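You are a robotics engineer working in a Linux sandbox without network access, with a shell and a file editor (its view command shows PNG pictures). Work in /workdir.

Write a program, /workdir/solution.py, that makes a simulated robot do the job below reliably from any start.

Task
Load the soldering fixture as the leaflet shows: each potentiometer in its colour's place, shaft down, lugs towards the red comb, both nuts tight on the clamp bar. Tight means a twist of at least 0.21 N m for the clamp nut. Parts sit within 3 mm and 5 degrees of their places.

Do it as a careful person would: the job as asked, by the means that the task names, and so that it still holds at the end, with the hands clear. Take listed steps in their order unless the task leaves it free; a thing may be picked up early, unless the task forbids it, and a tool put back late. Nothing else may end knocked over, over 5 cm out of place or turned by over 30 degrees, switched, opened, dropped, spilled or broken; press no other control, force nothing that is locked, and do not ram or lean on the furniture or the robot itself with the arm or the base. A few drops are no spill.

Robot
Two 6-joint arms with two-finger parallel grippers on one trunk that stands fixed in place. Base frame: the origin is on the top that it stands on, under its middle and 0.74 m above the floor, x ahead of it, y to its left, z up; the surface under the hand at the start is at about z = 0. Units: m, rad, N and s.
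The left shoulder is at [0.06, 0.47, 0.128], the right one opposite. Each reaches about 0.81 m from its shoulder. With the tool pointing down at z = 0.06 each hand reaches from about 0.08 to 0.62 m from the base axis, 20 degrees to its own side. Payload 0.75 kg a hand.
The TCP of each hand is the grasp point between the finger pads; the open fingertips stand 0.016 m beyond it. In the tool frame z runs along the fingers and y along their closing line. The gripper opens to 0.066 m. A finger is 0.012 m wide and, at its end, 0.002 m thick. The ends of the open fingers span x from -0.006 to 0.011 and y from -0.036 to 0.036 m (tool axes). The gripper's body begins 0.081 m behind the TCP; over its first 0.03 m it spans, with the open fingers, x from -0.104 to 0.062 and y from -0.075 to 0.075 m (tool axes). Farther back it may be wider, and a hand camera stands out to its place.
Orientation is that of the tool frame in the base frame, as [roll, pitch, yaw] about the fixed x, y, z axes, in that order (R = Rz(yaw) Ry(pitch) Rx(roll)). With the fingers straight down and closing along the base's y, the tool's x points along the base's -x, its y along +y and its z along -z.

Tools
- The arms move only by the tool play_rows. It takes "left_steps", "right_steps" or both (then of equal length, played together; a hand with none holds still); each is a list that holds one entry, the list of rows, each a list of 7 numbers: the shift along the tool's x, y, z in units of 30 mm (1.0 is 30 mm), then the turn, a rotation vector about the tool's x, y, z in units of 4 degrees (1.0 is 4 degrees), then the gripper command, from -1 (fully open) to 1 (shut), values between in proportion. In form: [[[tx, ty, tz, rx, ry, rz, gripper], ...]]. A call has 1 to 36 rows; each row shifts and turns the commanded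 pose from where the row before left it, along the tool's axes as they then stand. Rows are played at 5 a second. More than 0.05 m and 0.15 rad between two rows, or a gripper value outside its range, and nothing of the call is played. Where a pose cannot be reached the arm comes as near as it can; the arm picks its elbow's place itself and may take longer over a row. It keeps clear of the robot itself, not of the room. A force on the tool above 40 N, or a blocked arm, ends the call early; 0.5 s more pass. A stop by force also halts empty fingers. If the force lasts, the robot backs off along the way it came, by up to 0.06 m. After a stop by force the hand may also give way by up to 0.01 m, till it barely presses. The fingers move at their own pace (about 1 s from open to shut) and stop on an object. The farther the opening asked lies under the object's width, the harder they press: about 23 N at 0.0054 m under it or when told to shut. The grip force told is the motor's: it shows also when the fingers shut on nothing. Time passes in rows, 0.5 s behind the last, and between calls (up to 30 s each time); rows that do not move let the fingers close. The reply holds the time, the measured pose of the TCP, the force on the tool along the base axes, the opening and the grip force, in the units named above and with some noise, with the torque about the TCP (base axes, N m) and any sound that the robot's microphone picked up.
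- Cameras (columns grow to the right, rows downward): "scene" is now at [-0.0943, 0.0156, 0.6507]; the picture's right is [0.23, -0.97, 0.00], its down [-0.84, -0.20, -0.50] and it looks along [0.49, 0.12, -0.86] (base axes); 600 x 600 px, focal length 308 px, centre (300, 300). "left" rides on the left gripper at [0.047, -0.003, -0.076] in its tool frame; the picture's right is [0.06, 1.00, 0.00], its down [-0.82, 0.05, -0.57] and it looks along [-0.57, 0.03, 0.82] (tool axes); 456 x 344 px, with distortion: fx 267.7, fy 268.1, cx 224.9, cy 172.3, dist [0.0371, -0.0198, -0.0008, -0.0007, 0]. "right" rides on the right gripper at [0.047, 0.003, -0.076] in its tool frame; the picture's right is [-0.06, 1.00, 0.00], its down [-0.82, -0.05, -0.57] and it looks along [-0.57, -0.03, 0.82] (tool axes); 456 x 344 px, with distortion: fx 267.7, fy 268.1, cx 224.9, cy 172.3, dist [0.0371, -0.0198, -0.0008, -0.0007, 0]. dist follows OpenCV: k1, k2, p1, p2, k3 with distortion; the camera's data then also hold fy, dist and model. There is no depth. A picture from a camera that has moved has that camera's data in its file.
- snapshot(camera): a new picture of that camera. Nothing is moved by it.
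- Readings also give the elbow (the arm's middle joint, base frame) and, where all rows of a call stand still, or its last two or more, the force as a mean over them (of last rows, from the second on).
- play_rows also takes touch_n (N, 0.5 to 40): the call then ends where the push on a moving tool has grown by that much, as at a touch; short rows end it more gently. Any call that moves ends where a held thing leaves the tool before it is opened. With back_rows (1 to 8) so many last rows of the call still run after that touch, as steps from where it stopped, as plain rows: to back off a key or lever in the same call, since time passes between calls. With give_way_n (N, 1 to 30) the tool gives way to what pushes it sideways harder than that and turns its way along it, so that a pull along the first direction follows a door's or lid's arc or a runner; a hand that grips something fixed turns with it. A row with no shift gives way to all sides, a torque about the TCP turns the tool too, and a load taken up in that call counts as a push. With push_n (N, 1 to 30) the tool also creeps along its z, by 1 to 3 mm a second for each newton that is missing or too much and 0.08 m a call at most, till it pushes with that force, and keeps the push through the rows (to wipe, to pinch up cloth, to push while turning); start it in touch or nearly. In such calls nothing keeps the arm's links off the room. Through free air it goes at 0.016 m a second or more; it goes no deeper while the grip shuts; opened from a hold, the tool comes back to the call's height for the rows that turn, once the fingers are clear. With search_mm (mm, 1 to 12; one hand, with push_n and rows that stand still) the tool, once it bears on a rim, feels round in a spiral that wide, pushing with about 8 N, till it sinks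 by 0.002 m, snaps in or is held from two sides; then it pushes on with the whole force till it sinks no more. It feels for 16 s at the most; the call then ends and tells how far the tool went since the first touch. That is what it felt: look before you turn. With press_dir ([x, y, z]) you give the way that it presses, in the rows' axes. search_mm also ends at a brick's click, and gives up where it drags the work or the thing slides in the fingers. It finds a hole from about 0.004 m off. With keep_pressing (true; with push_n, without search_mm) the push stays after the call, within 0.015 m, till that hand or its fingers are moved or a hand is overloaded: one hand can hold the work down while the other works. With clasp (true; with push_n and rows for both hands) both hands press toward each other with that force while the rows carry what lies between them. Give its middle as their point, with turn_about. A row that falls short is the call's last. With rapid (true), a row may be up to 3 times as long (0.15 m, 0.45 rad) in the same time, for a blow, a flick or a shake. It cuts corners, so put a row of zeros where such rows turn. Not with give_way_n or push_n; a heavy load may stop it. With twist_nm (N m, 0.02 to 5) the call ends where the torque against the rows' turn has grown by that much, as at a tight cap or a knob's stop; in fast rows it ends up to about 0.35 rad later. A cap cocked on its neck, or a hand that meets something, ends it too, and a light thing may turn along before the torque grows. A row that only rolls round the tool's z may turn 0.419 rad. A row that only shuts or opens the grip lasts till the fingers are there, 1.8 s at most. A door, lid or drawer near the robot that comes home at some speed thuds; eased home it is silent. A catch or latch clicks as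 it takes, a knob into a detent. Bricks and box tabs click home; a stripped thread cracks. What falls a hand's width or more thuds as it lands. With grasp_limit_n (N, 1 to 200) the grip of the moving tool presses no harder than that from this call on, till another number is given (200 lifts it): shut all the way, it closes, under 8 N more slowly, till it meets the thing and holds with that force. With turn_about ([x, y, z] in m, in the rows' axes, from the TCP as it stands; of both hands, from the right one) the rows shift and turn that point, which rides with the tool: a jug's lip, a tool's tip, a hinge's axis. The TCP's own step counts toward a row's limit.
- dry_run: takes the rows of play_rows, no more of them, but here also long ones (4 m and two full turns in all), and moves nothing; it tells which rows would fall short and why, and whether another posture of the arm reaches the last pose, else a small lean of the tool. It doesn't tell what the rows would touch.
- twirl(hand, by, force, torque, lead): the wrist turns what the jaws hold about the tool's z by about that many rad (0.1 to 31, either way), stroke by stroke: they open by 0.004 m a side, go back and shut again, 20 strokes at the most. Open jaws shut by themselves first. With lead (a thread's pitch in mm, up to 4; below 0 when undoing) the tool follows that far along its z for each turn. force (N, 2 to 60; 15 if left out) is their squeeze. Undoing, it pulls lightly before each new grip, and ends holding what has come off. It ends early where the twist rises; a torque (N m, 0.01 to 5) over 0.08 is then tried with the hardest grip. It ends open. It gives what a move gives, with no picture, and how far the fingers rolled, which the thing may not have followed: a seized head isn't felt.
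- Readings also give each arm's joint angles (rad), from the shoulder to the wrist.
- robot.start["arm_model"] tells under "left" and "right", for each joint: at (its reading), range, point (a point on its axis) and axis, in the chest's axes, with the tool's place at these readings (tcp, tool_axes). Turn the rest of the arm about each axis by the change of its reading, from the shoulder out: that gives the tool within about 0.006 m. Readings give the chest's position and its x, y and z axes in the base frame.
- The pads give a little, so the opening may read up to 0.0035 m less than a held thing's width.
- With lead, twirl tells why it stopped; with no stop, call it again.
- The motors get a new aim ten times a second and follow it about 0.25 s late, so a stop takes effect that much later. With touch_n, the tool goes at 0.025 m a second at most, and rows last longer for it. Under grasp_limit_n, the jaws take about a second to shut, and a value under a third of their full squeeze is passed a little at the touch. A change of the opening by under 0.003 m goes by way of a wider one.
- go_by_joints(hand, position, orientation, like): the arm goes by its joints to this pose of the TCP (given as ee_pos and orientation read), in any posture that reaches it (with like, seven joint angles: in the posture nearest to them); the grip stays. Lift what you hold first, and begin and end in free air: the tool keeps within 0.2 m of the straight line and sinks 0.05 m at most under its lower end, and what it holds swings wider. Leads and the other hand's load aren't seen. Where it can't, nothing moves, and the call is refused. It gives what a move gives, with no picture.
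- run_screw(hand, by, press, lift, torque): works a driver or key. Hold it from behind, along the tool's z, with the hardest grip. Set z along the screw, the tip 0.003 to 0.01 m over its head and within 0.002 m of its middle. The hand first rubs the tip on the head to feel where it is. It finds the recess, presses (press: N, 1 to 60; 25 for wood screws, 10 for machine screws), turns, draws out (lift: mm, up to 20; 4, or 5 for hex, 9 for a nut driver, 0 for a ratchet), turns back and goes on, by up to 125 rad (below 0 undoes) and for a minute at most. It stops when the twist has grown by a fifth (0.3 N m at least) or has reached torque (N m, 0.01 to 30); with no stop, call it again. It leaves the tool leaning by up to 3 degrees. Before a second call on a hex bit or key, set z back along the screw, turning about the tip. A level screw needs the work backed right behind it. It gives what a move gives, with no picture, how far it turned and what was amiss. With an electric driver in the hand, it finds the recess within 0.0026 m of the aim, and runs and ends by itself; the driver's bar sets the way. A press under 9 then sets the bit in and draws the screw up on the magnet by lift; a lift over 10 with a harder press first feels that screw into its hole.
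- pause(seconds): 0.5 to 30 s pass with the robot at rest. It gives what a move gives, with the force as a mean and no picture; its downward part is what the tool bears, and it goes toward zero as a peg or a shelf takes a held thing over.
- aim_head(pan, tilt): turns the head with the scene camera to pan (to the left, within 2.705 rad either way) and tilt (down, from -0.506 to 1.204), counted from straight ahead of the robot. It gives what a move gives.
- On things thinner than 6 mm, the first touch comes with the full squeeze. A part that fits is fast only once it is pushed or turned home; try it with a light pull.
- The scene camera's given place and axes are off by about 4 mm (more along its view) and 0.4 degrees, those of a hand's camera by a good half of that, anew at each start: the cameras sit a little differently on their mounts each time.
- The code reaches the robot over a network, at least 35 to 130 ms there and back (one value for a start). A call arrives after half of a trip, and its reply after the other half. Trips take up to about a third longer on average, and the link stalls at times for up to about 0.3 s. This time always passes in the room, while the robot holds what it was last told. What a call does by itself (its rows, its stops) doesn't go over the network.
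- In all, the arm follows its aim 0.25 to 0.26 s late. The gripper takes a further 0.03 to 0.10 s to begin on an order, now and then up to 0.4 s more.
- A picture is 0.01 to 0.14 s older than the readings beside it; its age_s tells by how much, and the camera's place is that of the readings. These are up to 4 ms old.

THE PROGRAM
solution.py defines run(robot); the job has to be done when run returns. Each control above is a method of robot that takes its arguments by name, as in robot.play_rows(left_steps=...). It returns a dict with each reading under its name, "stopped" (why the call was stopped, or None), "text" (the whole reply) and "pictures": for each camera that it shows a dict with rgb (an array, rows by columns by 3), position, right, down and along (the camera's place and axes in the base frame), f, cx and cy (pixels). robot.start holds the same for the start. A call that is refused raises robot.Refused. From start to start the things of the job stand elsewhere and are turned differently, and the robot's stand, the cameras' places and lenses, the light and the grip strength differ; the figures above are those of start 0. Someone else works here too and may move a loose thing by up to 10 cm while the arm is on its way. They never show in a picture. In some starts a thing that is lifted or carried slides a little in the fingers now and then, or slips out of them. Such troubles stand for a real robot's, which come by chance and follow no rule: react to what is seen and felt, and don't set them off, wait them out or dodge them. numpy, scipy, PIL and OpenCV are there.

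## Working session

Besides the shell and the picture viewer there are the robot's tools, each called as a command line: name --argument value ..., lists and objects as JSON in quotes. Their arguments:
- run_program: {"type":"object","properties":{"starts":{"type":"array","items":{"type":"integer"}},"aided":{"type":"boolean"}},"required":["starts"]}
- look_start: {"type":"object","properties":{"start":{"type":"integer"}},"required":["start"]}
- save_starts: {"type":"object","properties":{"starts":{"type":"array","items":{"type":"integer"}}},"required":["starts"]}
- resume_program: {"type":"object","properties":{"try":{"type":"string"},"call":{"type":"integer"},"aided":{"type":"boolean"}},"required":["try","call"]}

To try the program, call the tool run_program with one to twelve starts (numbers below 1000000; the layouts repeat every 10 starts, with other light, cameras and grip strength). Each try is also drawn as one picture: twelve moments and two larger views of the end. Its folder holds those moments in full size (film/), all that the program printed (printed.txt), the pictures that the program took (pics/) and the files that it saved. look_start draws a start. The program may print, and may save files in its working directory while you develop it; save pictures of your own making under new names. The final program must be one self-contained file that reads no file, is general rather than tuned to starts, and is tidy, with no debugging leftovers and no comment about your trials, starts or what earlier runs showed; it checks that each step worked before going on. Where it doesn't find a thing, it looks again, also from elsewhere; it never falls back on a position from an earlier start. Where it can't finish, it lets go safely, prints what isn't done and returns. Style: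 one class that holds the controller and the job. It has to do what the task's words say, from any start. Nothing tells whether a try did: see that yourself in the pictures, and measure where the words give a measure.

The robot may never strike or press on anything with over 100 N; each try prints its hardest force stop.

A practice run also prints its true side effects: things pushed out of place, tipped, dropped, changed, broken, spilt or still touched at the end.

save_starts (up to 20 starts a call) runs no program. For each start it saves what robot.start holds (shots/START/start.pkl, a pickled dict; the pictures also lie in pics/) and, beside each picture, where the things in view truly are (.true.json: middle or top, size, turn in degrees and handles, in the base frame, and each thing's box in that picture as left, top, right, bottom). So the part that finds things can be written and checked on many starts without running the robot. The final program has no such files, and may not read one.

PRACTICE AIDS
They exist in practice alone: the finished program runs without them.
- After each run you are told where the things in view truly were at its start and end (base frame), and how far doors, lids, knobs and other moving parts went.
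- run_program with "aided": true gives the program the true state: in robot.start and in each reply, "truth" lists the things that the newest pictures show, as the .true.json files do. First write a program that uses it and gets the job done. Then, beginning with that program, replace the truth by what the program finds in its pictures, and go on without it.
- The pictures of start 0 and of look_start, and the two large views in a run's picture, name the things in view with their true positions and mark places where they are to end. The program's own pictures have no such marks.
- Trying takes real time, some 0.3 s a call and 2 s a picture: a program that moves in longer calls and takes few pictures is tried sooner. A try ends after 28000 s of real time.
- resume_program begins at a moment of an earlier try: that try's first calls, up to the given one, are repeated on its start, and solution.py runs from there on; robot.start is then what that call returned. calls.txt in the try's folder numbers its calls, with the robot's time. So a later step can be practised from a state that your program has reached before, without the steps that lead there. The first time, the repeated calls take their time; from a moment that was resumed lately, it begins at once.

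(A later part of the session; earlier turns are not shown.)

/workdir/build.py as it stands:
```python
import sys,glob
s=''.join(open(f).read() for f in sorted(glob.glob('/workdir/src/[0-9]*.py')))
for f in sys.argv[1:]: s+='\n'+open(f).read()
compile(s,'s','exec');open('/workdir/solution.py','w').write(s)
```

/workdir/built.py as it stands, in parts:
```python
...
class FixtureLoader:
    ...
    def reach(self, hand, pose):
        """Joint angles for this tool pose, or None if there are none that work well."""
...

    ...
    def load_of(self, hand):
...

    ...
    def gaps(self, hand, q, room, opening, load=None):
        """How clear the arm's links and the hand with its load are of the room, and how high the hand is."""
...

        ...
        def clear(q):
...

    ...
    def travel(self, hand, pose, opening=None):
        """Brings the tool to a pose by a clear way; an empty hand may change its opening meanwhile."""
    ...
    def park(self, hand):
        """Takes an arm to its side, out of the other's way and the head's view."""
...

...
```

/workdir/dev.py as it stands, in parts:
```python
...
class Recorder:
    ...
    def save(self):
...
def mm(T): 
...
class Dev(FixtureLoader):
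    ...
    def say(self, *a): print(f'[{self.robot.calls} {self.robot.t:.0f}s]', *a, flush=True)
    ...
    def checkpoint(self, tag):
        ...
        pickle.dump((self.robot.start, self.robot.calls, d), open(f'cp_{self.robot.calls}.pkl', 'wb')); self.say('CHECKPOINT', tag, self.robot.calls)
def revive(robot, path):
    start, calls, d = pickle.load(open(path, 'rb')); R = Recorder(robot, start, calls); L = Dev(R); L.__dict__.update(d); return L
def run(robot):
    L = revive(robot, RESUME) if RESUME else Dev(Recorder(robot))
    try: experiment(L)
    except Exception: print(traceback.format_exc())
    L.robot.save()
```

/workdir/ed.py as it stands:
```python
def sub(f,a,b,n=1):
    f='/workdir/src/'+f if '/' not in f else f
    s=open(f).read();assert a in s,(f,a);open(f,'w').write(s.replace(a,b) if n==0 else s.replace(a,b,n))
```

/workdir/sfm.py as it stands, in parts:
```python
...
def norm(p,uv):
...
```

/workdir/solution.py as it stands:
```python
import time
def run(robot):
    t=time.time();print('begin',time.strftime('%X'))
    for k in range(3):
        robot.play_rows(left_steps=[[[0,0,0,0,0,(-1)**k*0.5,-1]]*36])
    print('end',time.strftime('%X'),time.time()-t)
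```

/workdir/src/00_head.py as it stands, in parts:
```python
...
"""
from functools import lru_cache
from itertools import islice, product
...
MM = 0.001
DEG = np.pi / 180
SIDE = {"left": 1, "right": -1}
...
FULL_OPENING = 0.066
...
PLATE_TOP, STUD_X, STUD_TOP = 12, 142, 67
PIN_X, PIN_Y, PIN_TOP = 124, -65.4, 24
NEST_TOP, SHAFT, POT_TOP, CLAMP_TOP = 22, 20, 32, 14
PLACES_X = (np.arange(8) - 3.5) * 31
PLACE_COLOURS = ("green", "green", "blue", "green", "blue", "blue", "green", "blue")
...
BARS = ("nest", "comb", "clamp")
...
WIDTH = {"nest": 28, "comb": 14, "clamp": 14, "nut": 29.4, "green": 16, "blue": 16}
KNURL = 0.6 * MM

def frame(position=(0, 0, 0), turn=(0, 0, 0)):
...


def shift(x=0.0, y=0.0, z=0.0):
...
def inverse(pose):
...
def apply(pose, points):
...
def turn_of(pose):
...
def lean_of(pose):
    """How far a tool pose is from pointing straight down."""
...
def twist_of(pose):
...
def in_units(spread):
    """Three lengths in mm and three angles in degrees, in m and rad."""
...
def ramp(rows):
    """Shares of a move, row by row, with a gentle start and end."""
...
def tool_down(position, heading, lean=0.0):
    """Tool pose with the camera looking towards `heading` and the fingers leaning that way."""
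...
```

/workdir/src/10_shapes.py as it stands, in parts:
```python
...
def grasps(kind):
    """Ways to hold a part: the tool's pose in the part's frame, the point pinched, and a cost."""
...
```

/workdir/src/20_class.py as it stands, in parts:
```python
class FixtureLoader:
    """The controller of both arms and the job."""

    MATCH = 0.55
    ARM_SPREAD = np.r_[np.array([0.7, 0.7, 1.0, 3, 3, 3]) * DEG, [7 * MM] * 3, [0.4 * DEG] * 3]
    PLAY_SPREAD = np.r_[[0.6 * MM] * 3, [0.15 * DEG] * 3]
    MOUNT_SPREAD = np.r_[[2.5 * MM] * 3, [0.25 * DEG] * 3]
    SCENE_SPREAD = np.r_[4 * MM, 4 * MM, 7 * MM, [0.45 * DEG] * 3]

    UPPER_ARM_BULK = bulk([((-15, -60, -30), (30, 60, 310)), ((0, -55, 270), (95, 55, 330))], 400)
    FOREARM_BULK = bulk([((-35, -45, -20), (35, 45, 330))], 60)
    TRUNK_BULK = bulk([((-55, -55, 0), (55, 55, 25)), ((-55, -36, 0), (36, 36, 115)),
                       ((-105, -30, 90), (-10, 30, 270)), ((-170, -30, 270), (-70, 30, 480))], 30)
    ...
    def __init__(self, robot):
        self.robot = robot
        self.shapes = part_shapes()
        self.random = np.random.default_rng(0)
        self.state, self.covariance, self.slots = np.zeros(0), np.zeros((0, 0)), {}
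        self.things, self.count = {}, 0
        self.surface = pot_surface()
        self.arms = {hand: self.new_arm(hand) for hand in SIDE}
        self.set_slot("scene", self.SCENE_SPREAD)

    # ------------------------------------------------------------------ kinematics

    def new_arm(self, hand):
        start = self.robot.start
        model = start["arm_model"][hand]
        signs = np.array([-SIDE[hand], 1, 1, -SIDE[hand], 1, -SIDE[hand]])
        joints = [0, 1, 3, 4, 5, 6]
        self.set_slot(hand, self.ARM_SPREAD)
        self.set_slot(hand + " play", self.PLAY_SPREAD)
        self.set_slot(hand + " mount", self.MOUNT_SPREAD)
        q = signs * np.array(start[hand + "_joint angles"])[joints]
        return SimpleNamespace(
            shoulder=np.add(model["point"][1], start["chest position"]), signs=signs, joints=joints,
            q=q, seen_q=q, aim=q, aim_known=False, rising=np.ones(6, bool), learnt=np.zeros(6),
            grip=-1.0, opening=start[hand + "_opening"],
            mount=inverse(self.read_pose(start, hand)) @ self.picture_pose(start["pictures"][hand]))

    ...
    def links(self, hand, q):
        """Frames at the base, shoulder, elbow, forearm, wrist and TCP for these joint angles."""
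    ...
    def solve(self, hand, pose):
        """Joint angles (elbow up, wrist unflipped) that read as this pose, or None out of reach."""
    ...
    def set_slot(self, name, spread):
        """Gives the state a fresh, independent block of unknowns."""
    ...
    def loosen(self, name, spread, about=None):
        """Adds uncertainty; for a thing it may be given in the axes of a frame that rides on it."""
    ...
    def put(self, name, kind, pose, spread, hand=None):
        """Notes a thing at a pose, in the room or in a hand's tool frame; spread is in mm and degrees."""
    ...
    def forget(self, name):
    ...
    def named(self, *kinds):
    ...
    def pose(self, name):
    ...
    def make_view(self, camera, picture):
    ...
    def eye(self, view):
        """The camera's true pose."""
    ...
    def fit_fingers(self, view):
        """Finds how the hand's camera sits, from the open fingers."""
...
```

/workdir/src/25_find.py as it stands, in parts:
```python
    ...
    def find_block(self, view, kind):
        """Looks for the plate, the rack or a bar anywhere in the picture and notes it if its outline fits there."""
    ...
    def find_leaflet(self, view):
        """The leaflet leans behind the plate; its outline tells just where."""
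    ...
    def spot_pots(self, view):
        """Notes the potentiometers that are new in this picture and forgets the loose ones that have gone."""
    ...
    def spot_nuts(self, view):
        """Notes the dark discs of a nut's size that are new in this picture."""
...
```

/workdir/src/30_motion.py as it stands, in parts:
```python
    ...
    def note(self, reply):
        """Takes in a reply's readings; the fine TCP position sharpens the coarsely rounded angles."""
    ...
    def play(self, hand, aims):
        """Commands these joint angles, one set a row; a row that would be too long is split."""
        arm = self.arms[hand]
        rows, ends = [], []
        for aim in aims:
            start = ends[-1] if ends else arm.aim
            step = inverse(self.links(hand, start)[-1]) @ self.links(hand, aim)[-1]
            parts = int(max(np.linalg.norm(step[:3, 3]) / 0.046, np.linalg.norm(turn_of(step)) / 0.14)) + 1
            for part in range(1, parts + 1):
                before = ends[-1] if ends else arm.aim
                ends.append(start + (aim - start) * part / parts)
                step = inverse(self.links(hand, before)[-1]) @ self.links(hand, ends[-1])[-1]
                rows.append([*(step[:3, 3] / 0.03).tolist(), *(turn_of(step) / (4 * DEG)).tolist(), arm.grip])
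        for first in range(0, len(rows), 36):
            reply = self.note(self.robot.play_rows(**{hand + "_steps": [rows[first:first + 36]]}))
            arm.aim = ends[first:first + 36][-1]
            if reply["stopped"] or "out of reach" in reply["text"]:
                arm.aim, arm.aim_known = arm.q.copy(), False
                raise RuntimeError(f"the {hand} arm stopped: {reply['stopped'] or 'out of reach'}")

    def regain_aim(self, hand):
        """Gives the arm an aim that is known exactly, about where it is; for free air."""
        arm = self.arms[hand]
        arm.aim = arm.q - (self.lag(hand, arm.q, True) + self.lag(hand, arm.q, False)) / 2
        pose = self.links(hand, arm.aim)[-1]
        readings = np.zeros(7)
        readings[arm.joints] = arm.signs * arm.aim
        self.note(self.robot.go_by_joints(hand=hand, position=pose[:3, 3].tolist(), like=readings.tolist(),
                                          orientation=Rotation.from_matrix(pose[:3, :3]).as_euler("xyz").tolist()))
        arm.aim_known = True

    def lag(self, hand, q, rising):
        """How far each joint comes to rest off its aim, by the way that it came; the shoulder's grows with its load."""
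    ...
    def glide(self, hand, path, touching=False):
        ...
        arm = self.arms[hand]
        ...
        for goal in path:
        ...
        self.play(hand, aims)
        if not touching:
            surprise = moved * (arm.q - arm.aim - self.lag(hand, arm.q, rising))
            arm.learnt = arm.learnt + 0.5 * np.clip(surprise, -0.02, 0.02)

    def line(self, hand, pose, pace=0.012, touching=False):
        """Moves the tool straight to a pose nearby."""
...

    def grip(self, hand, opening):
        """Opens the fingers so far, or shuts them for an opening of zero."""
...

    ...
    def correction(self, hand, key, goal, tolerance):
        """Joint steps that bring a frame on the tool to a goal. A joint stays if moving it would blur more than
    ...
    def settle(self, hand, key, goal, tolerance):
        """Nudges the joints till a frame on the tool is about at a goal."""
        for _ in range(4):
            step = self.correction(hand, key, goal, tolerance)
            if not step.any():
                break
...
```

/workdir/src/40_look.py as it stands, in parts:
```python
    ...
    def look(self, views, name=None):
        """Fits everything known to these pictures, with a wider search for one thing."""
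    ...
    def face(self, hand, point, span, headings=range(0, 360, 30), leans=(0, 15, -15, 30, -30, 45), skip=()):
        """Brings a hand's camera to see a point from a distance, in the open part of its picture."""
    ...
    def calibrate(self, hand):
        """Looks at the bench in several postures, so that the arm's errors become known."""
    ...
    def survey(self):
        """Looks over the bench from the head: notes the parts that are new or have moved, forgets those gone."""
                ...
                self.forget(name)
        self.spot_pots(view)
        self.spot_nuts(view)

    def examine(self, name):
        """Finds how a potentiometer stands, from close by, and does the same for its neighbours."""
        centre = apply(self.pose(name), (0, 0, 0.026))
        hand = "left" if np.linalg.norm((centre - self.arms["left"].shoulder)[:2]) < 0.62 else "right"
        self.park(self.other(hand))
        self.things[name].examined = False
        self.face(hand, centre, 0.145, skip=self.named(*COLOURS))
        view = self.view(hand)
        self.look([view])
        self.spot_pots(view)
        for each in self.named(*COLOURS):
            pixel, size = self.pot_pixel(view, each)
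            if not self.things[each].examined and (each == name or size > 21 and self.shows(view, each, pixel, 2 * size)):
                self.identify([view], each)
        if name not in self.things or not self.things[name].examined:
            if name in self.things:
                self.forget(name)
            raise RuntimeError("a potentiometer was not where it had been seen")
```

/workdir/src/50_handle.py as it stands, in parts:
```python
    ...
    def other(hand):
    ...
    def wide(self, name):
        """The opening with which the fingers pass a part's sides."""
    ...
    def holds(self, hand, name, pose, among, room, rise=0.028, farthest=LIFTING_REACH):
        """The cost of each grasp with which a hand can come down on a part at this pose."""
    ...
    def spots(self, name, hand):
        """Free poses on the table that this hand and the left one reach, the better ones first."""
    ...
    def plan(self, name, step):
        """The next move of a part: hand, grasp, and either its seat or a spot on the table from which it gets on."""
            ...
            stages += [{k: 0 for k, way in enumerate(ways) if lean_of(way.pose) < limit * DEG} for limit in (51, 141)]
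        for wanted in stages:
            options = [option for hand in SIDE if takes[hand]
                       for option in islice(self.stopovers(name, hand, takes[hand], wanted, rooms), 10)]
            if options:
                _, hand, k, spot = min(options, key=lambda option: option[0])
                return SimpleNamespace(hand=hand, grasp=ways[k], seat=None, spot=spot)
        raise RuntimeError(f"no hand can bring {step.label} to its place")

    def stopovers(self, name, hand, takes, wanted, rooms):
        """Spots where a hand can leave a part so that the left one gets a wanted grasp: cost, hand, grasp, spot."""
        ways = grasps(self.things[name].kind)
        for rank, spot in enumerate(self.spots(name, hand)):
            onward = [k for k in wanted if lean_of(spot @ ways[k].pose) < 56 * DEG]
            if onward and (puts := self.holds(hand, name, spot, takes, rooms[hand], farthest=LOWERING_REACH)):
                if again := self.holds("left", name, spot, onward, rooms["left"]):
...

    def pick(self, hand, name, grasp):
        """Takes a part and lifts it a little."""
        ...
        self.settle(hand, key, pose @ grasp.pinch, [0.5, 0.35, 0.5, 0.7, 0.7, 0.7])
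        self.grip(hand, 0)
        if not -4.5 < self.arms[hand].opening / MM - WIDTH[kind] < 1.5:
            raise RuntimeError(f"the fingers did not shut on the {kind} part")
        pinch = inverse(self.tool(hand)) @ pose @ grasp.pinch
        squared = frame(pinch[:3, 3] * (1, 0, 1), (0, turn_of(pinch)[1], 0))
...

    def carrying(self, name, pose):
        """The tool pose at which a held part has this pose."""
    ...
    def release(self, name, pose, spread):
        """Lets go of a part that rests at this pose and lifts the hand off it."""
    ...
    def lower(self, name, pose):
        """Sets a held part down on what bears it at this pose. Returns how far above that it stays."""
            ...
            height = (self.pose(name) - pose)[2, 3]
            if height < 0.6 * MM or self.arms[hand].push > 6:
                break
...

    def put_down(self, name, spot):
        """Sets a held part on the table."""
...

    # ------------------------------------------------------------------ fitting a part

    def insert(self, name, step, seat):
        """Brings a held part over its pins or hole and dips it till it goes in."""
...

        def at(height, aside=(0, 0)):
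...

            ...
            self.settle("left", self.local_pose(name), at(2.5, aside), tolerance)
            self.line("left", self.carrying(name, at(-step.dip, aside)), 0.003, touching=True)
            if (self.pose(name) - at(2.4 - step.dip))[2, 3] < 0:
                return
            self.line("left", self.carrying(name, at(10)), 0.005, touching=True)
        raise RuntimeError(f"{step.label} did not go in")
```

```bash
cd /workdir && python - <<'E'
from ed import sub
# motion: fast pure rolls, sending split off, no learning while pressing
sub('30_motion.py','''            parts = int(max(np.linalg.norm(step[:3, 3]) / 0.046, np.linalg.norm(turn_of(step)) / 0.14)) + 1
''','''            parts = int(max(np.linalg.norm(step[:3, 3]) / 0.046, np.linalg.norm(turn_of(step)) / 0.14)) + 1
            if np.array_equal(aim[:5], start[:5]):
                parts = int(abs(aim[5] - start[5]) / 0.4) + 1
''')
sub('30_motion.py','''rows.append([*(step[:3, 3] / 0.03).tolist(), *(turn_of(step) / (4 * DEG)).tolist(), arm.grip])''',
 '''rows.append(np.r_[step[:3, 3] / 0.03, turn_of(step) / (4 * DEG), arm.grip].round(9).tolist())''')
sub('30_motion.py','''                arm.aim, arm.aim_known = arm.q.copy(), False
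                raise''','''                self.guess_aim(hand)
                raise''')
sub('30_motion.py','''    def regain_aim(self, hand):
        """Gives the arm an aim that is known exactly, about where it is; for free air."""
        arm = self.arms[hand]
        arm.aim = arm.q - (self.lag(hand, arm.q, True) + self.lag(hand, arm.q, False)) / 2
''','''    def guess_aim(self, hand):
        """Notes that the arm's aim is known only roughly, as after a stop."""
        arm = self.arms[hand]
        arm.aim = arm.q - (self.lag(hand, arm.q, True) + self.lag(hand, arm.q, False)) / 2
        arm.aim_known = False

    def regain_aim(self, hand):
        """Gives the arm an aim that is known exactly, about where it is; for free air."""
        arm = self.arms[hand]
        self.guess_aim(hand)
''')
sub('30_motion.py','''        if not touching:
            surprise''','''        if not touching and arm.push < self.TOUCH:
            surprise''')
sub('30_motion.py','''    def grip(self, hand, opening):''','''    def lift(self, hand, height):
        """Raises the arm's aim straight up, wherever it lies, as far as the arm reaches."""
        start = self.links(hand, self.arms[hand].aim)[-1]
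        aims = [self.solve(hand, shift(z=share * height) @ start) for share in ramp(height / 0.01)]
        self.play(hand, [aim for aim in aims if aim is not None])

    def roll(self, hand, angle):
        """Rolls the wrist briskly to this angle of its joint."""
        arm = self.arms[hand]
        arm.rising = np.r_[arm.rising[:5], angle > arm.aim[5]]
        self.play(hand, [np.r_[arm.aim[:5], angle]])

    def grip(self, hand, opening):''')
sub('30_motion.py','''        for _ in range(4):
            step = self.correction(hand, key, goal, tolerance)
            if not step.any():''','''        for _ in range(4):
            step = self.correction(hand, key, goal, tolerance)
            if not step.any() or self.arms[hand].push > 2 * self.TOUCH:''')
sub('20_class.py','''    MATCH = 0.55
''','''    MATCH = 0.55  # the share of an outline that must fit
    TOUCH = 6  # N of upward force that friction alone does not give
    STROKE, TORQUE = 5.0, 0.3  # rad of one stroke on a nut, N m to tighten it with
''')
sub('50_handle.py','self.arms[hand].push > 6:','self.arms[hand].push > self.TOUCH:')
sub('50_handle.py','''            self.line("left", self.carrying(name, at(-step.dip, aside)), 0.003, touching=True)
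            if (self.pose(name) - at(2.4 - step.dip))[2, 3] < 0:
                return
''','''            self.line("left", self.carrying(name, at(-4 if step.kind == "nut" else -5, aside)), 0.003, touching=True)
            miss = (self.pose(name) - at(0))[:3, 3] / MM
            if np.hypot(*miss[:2]) < 1.6 and self.catch_thread() if step.kind == "nut" else miss[2] < -2.6:
                return
''')
s=open('src/50_handle.py').read()
s+='''
    def sits(self, step):
        """Whether a step's part is where it belongs, as far as is known."""
        error = twist_of(inverse(self.pose(step.base) @ step.seat) @ self.pose(step.part))
        return np.all(np.abs(error) < in_units([2, 2, 2.2, 4, 4, 4.3]))

    def seat(self, name, step, seat):
        """Lowers a part that has gone in to its seat, lets go and checks how it sits."""
        if self.lower(name, self.pose(step.base) @ seat) > 6 * MM:
            raise RuntimeError(f"{step.label} does not go down to its seat")
        spread = [0.5, 0.5, 1, 1.5, 1.5, 2] if step.kind in COLOURS else [0.4, 0.4, 0.3, 0.5, 0.1, 0.2]
        self.release(name, self.pose(step.base) @ seat, spread)
        step.part, step.seat = name, seat
        if self.look([self.view("left")], name).get(name, 0) < self.MATCH or not self.sits(step):
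            step.part = None
            raise RuntimeError(f"{step.label} does not sit right")
        self.things[name].seated = True

    # ------------------------------------------------------------------ the nuts

    def catch_thread(self):
        """Turns a nut that is pressed on its stud back, then forward, and tries it with a light pull."""
        before = self.arms["left"].aim[5]
        self.roll("left", -self.STROKE / 2)
        self.roll("left", self.STROKE / 2)
        pressed = self.tool("left")
        self.line("left", shift(z=4.5 * MM) @ pressed, 0.003, touching=True)
        caught = (self.tool("left") - pressed)[2, 3] < 2 * MM
        if not caught:
            self.lift("left", 4 * MM)
            self.roll("left", before)
        return caught

    def note_nut(self, name, step, height):
        """Notes a nut as standing on its stud, this far above the clamp bar."""
        step.part, step.seat = name, step.seats[0]
        self.put(name, "nut", self.pose(step.base) @ step.seat @ shift(z=height), [0.4, 0.4, 1, 0.3, 0.3, 0.05])
        self.things[name].seated = True

    def nut_height(self, step):
        return (inverse(self.pose(step.base) @ step.seat) @ self.pose(step.part))[2, 3]

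    def round_nut(self, step, above=0.0, heading=None):
        """The tool pose with the fingers round a nut on its stud, by default rolled as they are."""
        x, y = -self.tool("left")[:2, 0]
        centre = apply(self.pose(step.base) @ step.seat, (0, 0, self.nut_height(step) + 0.0205 + above))
        return tool_down(centre, np.arctan2(y, x) if heading is None else heading)

    def visit_nut(self, step):
        """Brings the open fingers down round a nut on its stud, if the camera sees it there."""
        self.park("right")
        self.travel("left", self.round_nut(step, 0.028, -90 * DEG), self.wide(step.part))
        self.note_nut(step.part, step, self.nut_height(step))
        if self.look([self.view("left")], step.part).get(step.part, 0) < self.MATCH:
            self.forget(step.part)
            step.part, step.turned, step.done = None, 0, False
            raise RuntimeError(f"{step.label} is not on its stud")
        self.line("left", self.round_nut(step))
        self.settle("left", np.eye(4), self.round_nut(step), [0.5, 0.5, 1, 0.7, 0.7, 90])

    def run_down(self, step):
        """Spins a nut down, stroke by stroke, till it is about a turn above the clamp bar."""
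        while step.turned < 2 * np.pi * (step.rise - 0.0026) / PITCH:
            self.roll("left", -self.STROKE / 2)
            self.settle("left", np.eye(4), self.round_nut(step), [0.7, 0.7, 1.5, 1, 1, 90])
            self.shut_on("left", "nut")
            step.turned += self.STROKE
            self.roll("left", self.STROKE / 2)
            self.grip("left", self.wide(step.part))
            self.note_nut(step.part, step, self.nut_height(step) - PITCH * self.STROKE / (2 * np.pi))
        self.lift("left", 0.028)

    def twirl(self, by, **more):
        """Turns the nut between the fingers; returns why that ended."""
        reply = self.note(self.robot.twirl(hand="left", by=by, lead=np.sign(by) * PITCH / MM, **more))
        self.arms["left"].grip = 1 - 2 * self.arms["left"].opening / FULL_OPENING
        self.guess_aim("left")
        return reply["stopped"] or ""

    def tighten(self, left, right):
        """Tightens both nuts by turns. The clamp bar rocks on the potentiometers, so the first is only set close."""
        for visit, step in enumerate((right, left, right, left)):
            self.visit_nut(step)
            self.note_nut(step.part, step, 0)
            if visit == 0:
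                ended = any(self.twirl(12) for _ in range(4))
                self.twirl(-1.2)
            else:
                ended = any("torque asked for" in self.twirl(12, torque=self.TORQUE) for _ in range(5))
            self.grip("left", self.wide(step.part))
            self.lift("left", 0.028)
            if not ended:
                raise RuntimeError(f"{step.label} does not get tight")
'''
open('src/50_handle.py','w').write(s)
sub('50_handle.py','''        self.grip(hand, 0)
        if not -4.5 < self.arms[hand].opening / MM - WIDTH[kind] < 1.5:
            raise RuntimeError(f"the fingers did not shut on the {kind} part")
''','''        self.shut_on(hand, kind)
''')
sub('50_handle.py','''    def pick(self, hand, name, grasp):''','''    def shut_on(self, hand, kind):
        self.grip(hand, 0)
        if not -4.5 < self.arms[hand].opening / MM - WIDTH[kind] < 1.5:
            raise RuntimeError(f"the fingers did not shut on the {kind} part")

    def pick(self, hand, name, grasp):''')
sub('00_head.py','KNURL = 0.6 * MM','KNURL, PITCH = 0.6 * MM, 1 * MM')
sub('00_head.py','from functools import lru_cache','from collections import Counter\nfrom functools import lru_cache')
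E
cat > src/60_job.py <<'E'

    # ------------------------------------------------------------------ the job

    @staticmethod
    def steps():
        """The leaflet's steps: the part, what it sits on and how, the height at which it enters, the tool's most lean."""
        def step(label, kind, base, place, rise, yaws=(0,), lean=30):
            seats = [frame(np.multiply(place, MM), (0, 0, yaw * DEG)) for yaw in yaws]
            return SimpleNamespace(label=label, kind=kind, base=base, seats=seats, rise=rise * MM, lean=lean,
                                   part=None, seat=None, turned=0, done=False)
        clamp_seat, stud = NEST_TOP + POT_TOP - SHAFT, STUD_TOP - PLATE_TOP
        nut_seat = clamp_seat + CLAMP_TOP
        listed = [step("the nest bar", "nest", "plate", (0, 0, PLATE_TOP), stud),
                  step("the comb", "comb", "plate", (0, PIN_Y, PLATE_TOP), PIN_TOP - PLATE_TOP, (0, 180))]
        listed += [step(f"the {colour} potentiometer for place {k + 1}", colour, "nest", (x, 0, NEST_TOP - SHAFT), SHAFT, lean=40)
                   for colour in COLOURS for k, x in enumerate(PLACES_X) if PLACE_COLOURS[k] == colour]
        listed.append(step("the clamp bar", "clamp", "nest", (0, 0, clamp_seat), stud - clamp_seat, (0, 180)))
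        return listed + [step(f"the {side} nut", "nut", "nest", (-s * STUD_X, 0, nut_seat), stud - nut_seat, range(0, 360, 90), 0)
                         for side, s in SIDE.items()]

    def prepare(self):
        """Finds the fixture and all about it, and calibrates both arms."""
        start = self.note(self.robot.start)
        for hand in SIDE:
            self.fit_fingers(self.make_view(hand, start["pictures"][hand]))
        view = self.make_view("scene", start["pictures"]["scene"])
        if not self.find_block(view, "plate"):
            raise RuntimeError("the fixture's plate is not in sight")
        self.put("plate", "plate", self.pose("plate"), [0] * 6)
        self.find_leaflet(view)
        self.find_block(view, "rack")
        for hand in ("right", "left"):
            self.park(hand)
        self.survey()
        for hand in ("right", "left"):
            self.calibrate(hand)
            self.park("right")

    def loose(self, kind):
        return [name for name in self.named(kind) if not self.things[name].seated]

    def choose(self, kind):
        """Of the loose parts of a kind that have given the least trouble, the one nearest to the left hand."""
        if not self.loose(kind):
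            self.seek(kind)
        name = min(self.loose(kind), key=lambda name: self.tries[name] + np.linalg.norm((self.pose(name) - self.tool("left"))[:2, 3]))
        self.tries[name] += 1
        return name

    def fetch(self, step):
        """Takes up a part for a step, by way of the table if it must be turned over or handed across."""
        name = self.choose(step.kind)
        for _ in range(5):
            if step.kind in COLOURS and not self.things[name].examined:
                self.examine(name)
            move = self.plan(name, step)
            self.pick(move.hand, name, move.grasp)
            if move.spot is None:
                return name, move.seat
            self.put_down(name, move.spot)
        raise RuntimeError(f"{step.label} does not come to hand")

    def load(self, step):
        """Does one step, or what is left of it."""
        if step.part:
            self.visit_nut(step)
        else:
            name, seat = self.fetch(step)
            self.insert(name, step, seat)
            if step.kind == "nut":
                step.turned = self.STROKE
                self.note_nut(name, step, step.rise - 0.002)
                self.grip("left", self.wide(name))
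            else:
                self.seat(name, step, seat)
        if step.kind == "nut":
            self.run_down(step)
        step.done = True

    def inspect(self):
        """Looks along the fixture from close by and reopens the steps whose parts do not sit right."""
        steps = [step for step in self.todo if step.done]
        covered = any(step.kind == "clamp" for step in steps)
        steps = [step for step in steps if not (covered and step.kind in COLOURS)]
        for step in steps:
            self.loosen(step.part, in_units([0.3, 0.3, 0.6, 1, 1, 1] if step.kind in COLOURS else [0.2, 0.2, 0.5, 0.2, 0.15, 0.05]))
        self.park("right")
        best = Counter()
        for x in (-95, 0, 95):
            self.face("left", apply(self.pose("plate"), (x * MM, 0, 0.04)), 0.16, (-90, -60, -120), skip=list(self.things))
            best |= self.look([self.view("left")])
        for step in steps:
            if best[step.part] < self.MATCH or not self.sits(step):
                print(f"{step.label} does not sit right")
                self.things[step.part].seated = self.things[step.part].examined = step.done = False
                step.part = None
        if not all(step.done for step in steps):
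            raise RuntimeError("the fixture is not loaded as it should be")

    def free_hand(self, hand):
        """After a trouble: opens an empty hand, sets down what a hand still holds, and lifts it clear."""
        arm, name = self.arms[hand], self.load_of(hand)
        if name and arm.opening < 5 * MM:
            self.forget(name)
        elif name:
            self.set_aside(name)
        if arm.grip > 0.99:
            self.grip(hand, max(arm.opening + 0.008, 0.025))
        if (low := 0.11 - self.tool(hand)[2, 3]) > 0:
            self.lift(hand, low)

    def recover(self):
        """Frees both hands and looks over the bench anew."""
        self.note(self.robot.pause(seconds=1))
        for hand in SIDE:
            self.free_hand(hand)
        for hand in ("right", "left"):
            self.park(hand)
        self.survey()

    def advance(self):
        """Does the next thing that is open. Returns whether the job is done."""
        step = next((step for step in self.todo if not step.done), None)
        if step:
            if step.kind == "clamp":
                self.inspect()
            self.load(step)
            return False
        if not self.tight:
            self.tighten(*self.todo[-2:])
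            self.tight = True
        self.inspect()
        return True

    def work(self):
        """The whole job. A trouble is met by freeing the hands, looking again and going on from what is found."""
        troubles, upset, done = Counter(), False, False
        self.prepare()
        while not done and max(troubles.values(), default=0) < 8:
            try:
                if upset:
                    self.recover()
                done, upset = self.advance(), False
            except (RuntimeError, self.robot.Refused) as trouble:
                print("trouble:", trouble)
                troubles[sum(step.done for step in self.todo)] += 1
                upset = True
        self.finish(done)

    def finish(self, done):
        """Leaves the hands empty and clear, and tells what is not done."""
        for action, hand in product((self.free_hand, self.park), ("right", "left")):
            try:
                action(hand)
            except (RuntimeError, self.robot.Refused) as trouble:
                print("trouble:", trouble)
        left = [step.label for step in self.todo if not step.done] + ["tightening the nuts"] * (not self.tight)
        print("The fixture is loaded." if done else "Not done: " + ", ".join(left or ["the last check"]))
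E
python - <<'E'
import sys; sys.path.insert(0,'/workdir')
from ed import sub
sub('20_class.py','''        self.set_slot("scene", self.SCENE_SPREAD)
''','''        self.set_slot("scene", self.SCENE_SPREAD)
        self.todo, self.tight, self.tries = self.steps(), False, Counter()
''')
sub('20_class.py','''grip=-1.0, opening=start[hand + "_opening"],''','''grip=-1.0, opening=start[hand + "_opening"], push=0.0,''')
sub('50_handle.py','''    # ------------------------------------------------------------------ fitting a part
''','''    def set_aside(self, name):
        """Gets rid of a held part whose pose in the fingers is in doubt: feels it down onto a free spot."""
        hand = self.things[name].hand
        self.lift(hand, max(0.078 - self.pose(name)[2, 3], 5 * MM))
        room, opening = self.room(hand), self.wide(name)
        tools = [self.carrying(name, spot) for spot in self.spots(name, hand)]
        for tool in sorted(tools, key=lambda tool: lean_of(tool) > 45 * DEG):
            joints = [self.reach(hand, shift(z=height) @ tool) for height in (0, 0.04)]
            if all(q is not None and np.all(self.gaps(hand, q, room, opening) > (0.01, 0.005, 0.001)) for q in joints):
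                break
        else:
            raise RuntimeError("there is no free spot to set a part down")
        self.travel(hand, shift(z=0.04) @ tool)
        for height in np.arange(0.02, -0.002, -0.004):
            if self.arms[hand].push < self.TOUCH:
                self.line(hand, shift(z=height) @ tool, 0.005, touching=True)
        self.grip(hand, opening)
        self.forget(name)

    # ------------------------------------------------------------------ fitting a part
''')
sub('40_look.py','''        self.spot_pots(view)
        self.spot_nuts(view)

''','''        self.spot_pots(view)
        self.spot_nuts(view)

    def seek(self, kind):
        """Looks for a missing part from the head, then with the hands' cameras all over the bench."""
        for hand in ("right", "left"):
            self.park(hand)
        self.survey()
        for x, y in ((0, -40), (-170, 60), (-300, 0), (-170, -150), (0, -200), (40, 110), (200, -180), (220, 60), (350, -100)):
            if self.loose(kind):
                return
            hand = "left" if x < 100 else "right"
            self.park(self.other(hand))
            try:
                self.face(hand, apply(self.pose("plate"), (x * MM, y * MM, 0.02)), 0.27, skip=list(self.things))
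            except RuntimeError as trouble:
                print("trouble:", trouble)
                continue
            view = self.view(hand)
            self.look([view])
            if kind in BARS:
                self.find_block(view, kind)
            self.spot_pots(view)
            self.spot_nuts(view)
        if not self.loose(kind):
            raise RuntimeError(f"no loose {kind} part is in sight")

''')
E
grep -n "todo" e*.py | head; cat t3.py | head -40
```

```text
e1.py:3:    L.prepare();L.todo=L.steps();L.checkpoint('prepared')
e1.py:4:    for k,step in enumerate(L.todo[:3]):
e2.py:4:    step=L.todo[11];name=L.choose(step.kind)
e3.py:5:    for step in L.todo[11:13]:
from dbg import *
def setup(s,verbose=True):
    L=FixtureLoader(SimpleNamespace(start=s));L.note(s)
    for h in SIDE: L.fit_fingers(L.make_view(h,s['pictures'][h]))
    v=L.make_view('scene',s['pictures']['scene']);E=[]
    ok=L.find_block(v,'plate');E+=L.edges
    L.put('plate','plate',L.pose('plate'),[0]*6)
    L.find_leaflet(v);E+=L.edges
    for k in('rack','comb','clamp','nest'):
        if not L.find_block(v,k): print('no',k)
        E+=L.edges
    L.spot_pots(v);L.spot_nuts(v)
    return L,v,E
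KIND={'nest bar':'nest','clamp bar':'clamp','lead comb':'comb','clamp nut':'nut','green potentiometer':'green','blue potentiometer':'blue'}
if __name__=='__main__':
  ims=[]
  for i in range(10):
    t0=time.time();L,v,E=setup(start(i));out=[]
    left=set(L.things)
    for t in truth(i):
        if t['name'] not in KIND: continue
        c=[(np.linalg.norm(L.pose(n)[:2,3]-t['centre'][:2]),n) for n in L.named(KIND[t['name']])]
        d,n=min(c,default=(9,0))
        if d>.025: out.append('MISS '+t['name']+str(t['centre']));continue
        left.discard(n);out.append(f"{n[:2]}{d*1e3:.0f}"+(f"/{wrap(yaw_of(L.pose(n))-t['yaw']*DEG)/DEG:.0f}" if n in BARS else ''))
    lf=inverse(L.pose('plate'))@L.pose('leaflet')
    print(i,round(time.time()-t0,1),L.pose('plate')[:2,3]*1e3,round(yaw_of(L.pose('plate'))/DEG,1),'leaf',lf[:3,3]*1e3,turn_of(lf)/DEG,' '.join(out),[(n,L.pose(n)[:2,3]) for n in left-{'plate','rack','leaflet'}])
    im=draw(L,v,E,sc=2)
    cs,_=cv2.findContours(L.uncovered(v,list(L.things)),cv2.RETR_LIST,cv2.CHAIN_APPROX_NONE);cv2.drawContours(im,[np.int32(c*2) for c in cs],-1,(255,100,0),1)
    ims.append(im[150:850,100:1050])
  sheet([ims[k] for k in (0,2,5,7)],2)
```

```bash
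cd /workdir && python - <<'E'
from ed import sub
s=open('src/60_job.py').read()
a=s.index('    def inspect(self):');b=s.index('    def free_hand')
s=s[:a]+'''    def inspect(self, *kinds):
        """Looks along the fixture from close by; returns the steps of these kinds whose parts do not sit right."""
        steps = [step for step in self.todo if step.kind in kinds]
        for step in steps:
            spread = [0.3, 0.3, 0.6, 1, 1, 1] if step.kind in COLOURS else [0.2, 0.2, 0.5, 0.2, 0.15, 0.05]
            self.loosen(step.part, in_units(spread))
        self.park("right")
        best = Counter()
        for x in (-95, 0, 95):
            self.face("left", apply(self.pose("plate"), (x * MM, 0, 0.04)), 0.16, (180, 150, 210), skip=list(self.things))
            best |= self.look([self.view("left")])
        return [step for step in steps if best[step.part] < self.MATCH or not self.sits(step)]

    def on_fixture(self, name):
        x, y, _ = apply(inverse(self.pose("plate")) @ self.pose(name), self.shapes[self.things[name].kind].cloud).T / MM
        return np.any((np.abs(x) < 158) & (-76 < y) & (y < 22))

    def clear_fixture(self, step):
        """Takes loose parts that have come to lie on the fixture, and that this step has no use for, to the table."""
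        for name in [name for kind in WIDTH if kind != step.kind for name in self.loose(kind)]:
            if name in self.things and self.on_fixture(name):
                self.move_aside(name)

'''+s[b:]
a=s.index('    def advance(self):');b=s.index('    def work(self)')
s=s[:a]+'''    def advance(self):
        """Does the next thing that is open."""
        step = next((step for step in self.todo if not step.done), None)
        if not step:
            self.tighten(*self.todo[-2:])
            self.tight = True
        elif step.kind == "clamp" and (wrong := self.inspect("comb", *COLOURS)):
            for step in wrong:
                self.things[step.part].seated = self.things[step.part].examined = step.done = False
                step.part = None
            raise RuntimeError(f"{step.label} does not sit right")
        else:
            self.clear_fixture(step)
            self.load(step)

    def work(self):
        """The whole job. A trouble is met by freeing the hands, looking again and going on from what is found."""
        troubles, upset = Counter(), False
        self.prepare()
        while not self.tight and max(troubles.values(), default=0) < 8:
            try:
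                if upset:
                    self.recover()
                upset = False
                self.advance()
            except (RuntimeError, self.robot.Refused) as trouble:
                print("trouble:", trouble)
                troubles[sum(step.done for step in self.todo)] += 1
                upset = True
        if self.tight:
            for step in self.inspect(*BARS, "nut"):
                step.done = False

    def finish(self):
        """Leaves the hands empty and clear, and tells what is not done."""
        for action, hand in product((self.free_hand, self.park), ("right", "left")):
            try:
                action(hand)
            except (RuntimeError, self.robot.Refused) as trouble:
                print("trouble:", trouble)
        undone = [step.label for step in self.todo if not step.done] + ["tightening the nuts"] * (not self.tight)
        print("Not done: " + ", ".join(undone) if undone else "The fixture is loaded and both nuts are tight.")


def run(robot):
    loader = FixtureLoader(robot)
    try:
        loader.work()
    except (RuntimeError, robot.Refused) as trouble:
        print("trouble:", trouble)
    loader.finish()
'''
open('src/60_job.py','w').write(s)
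sub('60_job.py','''        """Of the loose parts of a kind that have given the least trouble, the one nearest to the left hand."""
        if not self.loose(kind):
            self.seek(kind)
        name = min(self.loose(kind), key=lambda name: self.tries[name] + np.linalg.norm((self.pose(name) - self.tool("left"))[:2, 3]))
''','''        """The loose part of a kind to take next: one that lies on the fixture, else one little tried and near."""
        if not self.loose(kind):
            self.seek(kind)
        name = min(self.loose(kind), key=lambda name: (not self.on_fixture(name), self.tries[name],
                                                       np.linalg.norm((self.pose(name) - self.tool("left"))[:2, 3])))
''')
sub('50_handle.py','''    def set_aside(self, name):''','''    def move_aside(self, name):
        """Takes a loose part that is in the way to a free spot."""
        kind = self.things[name].kind
        if kind in COLOURS and not self.things[name].examined:
            self.examine(name)
        rooms = {hand: self.room(hand, [name, *SIDE]) for hand in SIDE}
        among = range(len(grasps(kind)))
        takes = {hand: self.holds(hand, name, self.pose(name), among, rooms[hand]) for hand in SIDE}
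        if not (move := self.stopover(name, takes, dict.fromkeys(among, 0), rooms)):
            raise RuntimeError(f"no hand can take the {kind} part out of the way")
        self.pick(move.hand, name, move.grasp)
        self.put_down(name, move.spot)

    def set_aside(self, name):''')
sub('50_handle.py','''        for wanted in stages:
            options = [option for hand in SIDE if takes[hand]
                       for option in islice(self.stopovers(name, hand, takes[hand], wanted, rooms), 10)]
            if options:
                _, hand, k, spot = min(options, key=lambda option: option[0])
                return SimpleNamespace(hand=hand, grasp=ways[k], seat=None, spot=spot)
        raise RuntimeError(f"no hand can bring {step.label} to its place")
''','''        for wanted in stages:
            if move := self.stopover(name, takes, wanted, rooms):
                return move
        raise RuntimeError(f"no hand can bring {step.label} to its place")

    def stopover(self, name, takes, wanted, rooms):
        """The best move of a part to a spot on the table, or None."""
        options = [option for hand in SIDE if takes[hand]
                   for option in islice(self.stopovers(name, hand, takes[hand], wanted, rooms), 10)]
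        if not options:
            return None
        _, hand, k, spot = min(options, key=lambda option: option[0])
        return SimpleNamespace(hand=hand, grasp=grasps(self.things[name].kind)[k], seat=None, spot=spot)
''')
sub('./dev.py','''def revive(robot, path):''','''    def advance(self):
        self.checkpoint('advance %d' % sum(s.done for s in self.todo)); self.robot.save(); super().advance()
    def recover(self):
        self.checkpoint('recover'); self.robot.save(); super().recover()
    def prepare(self):
        if 'plate' not in self.things: super().prepare()
    def catch_thread(self):
        r = super().catch_thread(); self.say('CATCH', r); return r
    def twirl(self, by, **k):
        r = super().twirl(by, **k); self.say('TWIRL', by, k, r); return r
    def sits(self, step):
        r = super().sits(step); self.say('SITS', step.part, r, mm(inverse(self.pose(step.base) @ step.seat) @ self.pose(step.part))); return r
    def survey(self):
        super().survey(); self.say('SURVEY', {n: (self.pose(n)[:3, 3]*1e3).round().tolist() for n, t in self.things.items() if not t.seated})
    def identify(self, views, name):
        r = super().identify(views, name); self.say('identify', name, r, mm(self.pose(name))); return r
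def revive(robot, path):''')
s=open('dev.py').read()
a=s.index('    def seat(self');b=s.index('    def grip(')
s=s[:a]+s[b:]
s=s.replace("    L.robot.save()\n","    L.robot.save()\n",1)
open('dev.py','w').write(s)
E
cat > e4.py <<'E'
RESUME='/workdir/runs/013_start0/cp_346.pkl'
def experiment(L):
    L.note(L.robot._r.start)
    for n in L.named('nut'): L.loosen(n,in_units([3,3,0,0,0,0]))
    old=L.todo;L.todo=L.steps()
    for o,s in zip(old[:11],L.todo):
        s.part=o.part;s.done=True;s.seat=min(s.seats,key=lambda t:np.abs(twist_of(inverse(L.pose(s.base)@t)@L.pose(s.part))).max())
    print('inspect',[s.label for s in L.inspect('nest','comb','clamp')])
    L.work();L.finish()
E
cat > full.py <<'E'
RESUME=None
def experiment(L):
    print('wall',time.strftime('%X'))
    try: L.work()
    except (RuntimeError, L.robot.Refused) as e: print('trouble:',e)
    L.finish();print('wall',time.strftime('%X'))
E
python build.py dev.py e4.py; tail -12 dev.py
```

```text
        r = super().sits(step); self.say('SITS', step.part, r, mm(inverse(self.pose(step.base) @ step.seat) @ self.pose(step.part))); return r
    def survey(self):
        super().survey(); self.say('SURVEY', {n: (self.pose(n)[:3, 3]*1e3).round().tolist() for n, t in self.things.items() if not t.seated})
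    def identify(self, views, name):
        r = super().identify(views, name); self.say('identify', name, r, mm(self.pose(name))); return r
def revive(robot, path):
    start, calls, d = pickle.load(open(path, 'rb')); R = Recorder(robot, start, calls); L = Dev(R); L.__dict__.update(d); return L
def run(robot):
    L = revive(robot, RESUME) if RESUME else Dev(Recorder(robot))
    try: experiment(L)
    except Exception: print(traceback.format_exc())
    L.robot.save()
```

resume_program --try "013_start0" --call 346

```text
start 0: the program ran to its end; ended at 843 s after 126 calls; force stops 0; side effects: none; picture: runs/018_start0/film.png
truly, at the start (base frame, m): nest bar middle [0.205, -0.105, 0.013], turned -4.0 degrees; clamp bar middle [0.225, -0.197, 0.007], turned 13.0 degrees; lead comb middle [0.294, -0.278, 0.014], turned -177.0 degrees; green potentiometer middle [0.141, 0.342, 0.016], turned 21.0 degrees; green potentiometer middle [0.395, 0.313, 0.016], turned 61.0 degrees; blue potentiometer middle [0.352, 0.523, 0.016], turned 94.0 degrees; green potentiometer middle [0.389, 0.175, 0.016], turned 38.0 degrees; blue potentiometer middle [0.44, 0.332, 0.016], turned -13.0 degrees; blue potentiometer middle [0.343, 0.28, 0.016], turned 44.0 degrees; green potentiometer middle [0.247, 0.542, 0.016], turned 86.0 degrees; blue potentiometer middle [0.157, 0.233, 0.016], turned -151.0 degrees; clamp nut middle [0.138, 0.082, 0.008], turned 68.0 degrees; clamp nut middle [0.377, 0.122, 0.008], turned 94.0 degrees; thumb nut middle [0.403, -0.468, 0.008], turned 90.0 degrees; thumb nut middle [0.338, -0.468, 0.008], turned 90.0 degrees; spacer middle [0.273, -0.468, 0.017], turned 90.0 degrees
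truly, at the end (base frame, m): nest bar middle [0.298, 0.129, 0.025], turned -90.0 degrees; clamp bar middle [0.298, 0.13, 0.053], turned -90.0 degrees; lead comb middle [0.233, 0.13, 0.026], turned 90.0 degrees; green potentiometer middle [0.293, 0.145, 0.03], turned -90.0 degrees; green potentiometer middle [0.293, 0.206, 0.03], turned -90.0 degrees; blue potentiometer middle [0.292, 0.02, 0.03], turned -89.0 degrees; green potentiometer middle [0.293, 0.238, 0.03], turned -90.0 degrees; blue potentiometer middle [0.292, 0.083, 0.03], turned -90.0 degrees; blue potentiometer middle [0.292, 0.114, 0.03], turned -90.0 degrees; green potentiometer middle [0.292, 0.052, 0.03], turned -89.0 degrees; blue potentiometer middle [0.292, 0.176, 0.03], turned -90.0 degrees; clamp nut middle [0.298, -0.012, 0.073], turned 28.0 degrees; clamp nut middle [0.298, 0.272, 0.069], turned -6.0 degrees; potentiometer rack middle [0.288, 0.405, 0.012], turned -90.0 degrees; dimmer board middle [0.308, -0.365, 0.029], turned 0.0 degrees; spacer middle [0.273, -0.468, 0.017], turned 90.0 degrees
53, 'blue 6': 0.3, 'nut 11': 0.03} dl 0.25 0.20 0.18 0.00 0.02 -0.04
trouble: the nut part has been moved
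[458 795s] CHECKPOINT recover 458
[460 799s]   route left 0.018 2 [330. 420. 280.] [-0.19 -0.22  1.64  0.03  1.76 -0.19] 0.1
[461 806s]   glide l 28  dq [ 2.57  3.22 -0.01 -3.64  1.74  6.63] miss mm [ 0.15  0.   -0.93] F [2.4, -0.3, 2.3]
[462 806s]   fit 117 ['scene'] {'plate': 0.65, 'rack': 0.99, 'nest': 0.3, 'comb': 0.55, 'clamp': 0.84, 'nut 9': 1.0, 'nut 11': 1.0}
[462 806s] SURVEY {'plate': [293.0, 130.0, -0.0], 'leaflet': [487.0, 133.0, -9.0], 'rack': [283.0, 406.0, 0.0], 'nut 11': [339.0, -15.0, -0.0]}
[462 806s] CHECKPOINT advance 12 462
[462 806s] plan nut 11 339.03 -15.07 -0.03 -0.01 -0.01 -0.02 left grasp 0.00 -0.00 21.00 -180.00 0.00 0.00 seat 0.7
[462 806s]   route left 0.018 3 [339.02 -15.07  48.97] [-1.04  0.88  0.78  0.03  1.53  2.1 ] 0.3
[463 814s]   glide l 30  dq [-0.48 -7.5   6.77  3.07 -6.84 -8.34] miss mm [ 0.51 -0.2   2.24] F [-3.3, 4.6, -0.2]
[464 814s]   fit 118 ['left'] {'plate': 0.76, 'nest': 0.92, 'comb': 0.25, 'clamp': 0.53, 'blue 6': 0.3, 'nut 11': 0.06} dl 0.38 0.44 -0.02 -0.03 0.02 -0.02
trouble: the nut part has been moved
[464 814s] CHECKPOINT recover 464
[466 818s]   route left 0.018 2 [330. 420. 280.] [-0.19 -0.22  1.64  0.03  1.76 -0.19] 0.1
[467 825s]   glide l 28  dq [-2.15 -0.57 -1.12 -4.93  4.93  2.63] miss mm [-1.17 -1.41  0.5 ] F [3.5, -1.2, 2.4]
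[468 825s]   fit 119 ['scene'] {'plate': 0.64, 'rack': 0.99, 'nest': 0.34, 'comb': 0.55, 'clamp': 0.85, 'nut 9': 1.0, 'nut 11': 1.0}
[468 825s] SURVEY {'plate': [293.0, 130.0, -0.0], 'leaflet': [487.0, 133.0, -9.0], 'rack': [283.0, 406.0, 0.0], 'nut 11': [339.0, -15.0, -0.0]}
[468 825s] CHECKPOINT advance 12 468
[468 825s] plan nut 11 338.95 -15.04 -0.03 -0.02 -0.02 -0.02 left grasp 0.00 -0.00 21.00 -180.00 0.00 0.00 seat 0.7
[468 825s]   route left 0.018 3 [338.94 -15.04  48.97] [-1.04  0.88  0.78  0.03  1.53  2.1 ] 0.3
[469 834s]   glide l 30  dq [  0.52   8.58 -12.1    4.98   3.34  -3.37] miss mm [ 1.8  -0.49 -1.26] F [-3.0, 4.1, 0.4]
[470 834s]   fit 120 ['left'] {'plate': 0.82, 'nest': 0.77, 'comb': 0.25, 'clamp': 0.5, 'blue 6': 0.2, 'nut 11': 0.04} dl 0.14 0.12 0.13 0.03 0.02 -0.04
trouble: the nut part has been moved
[471 836s]   route left 0.018 2 [330. 420. 280.] [-0.19 -0.22  1.64  0.03  1.76 -0.19] 0.1
[472 843s]   glide l 28  dq [ 2.15  2.12 -3.22 -5.6   3.72  5.68] miss mm [-0.01 -0.49  0.34] F [3.6, -0.7, 1.7]
Not done: the right nut, tightening the nuts
```

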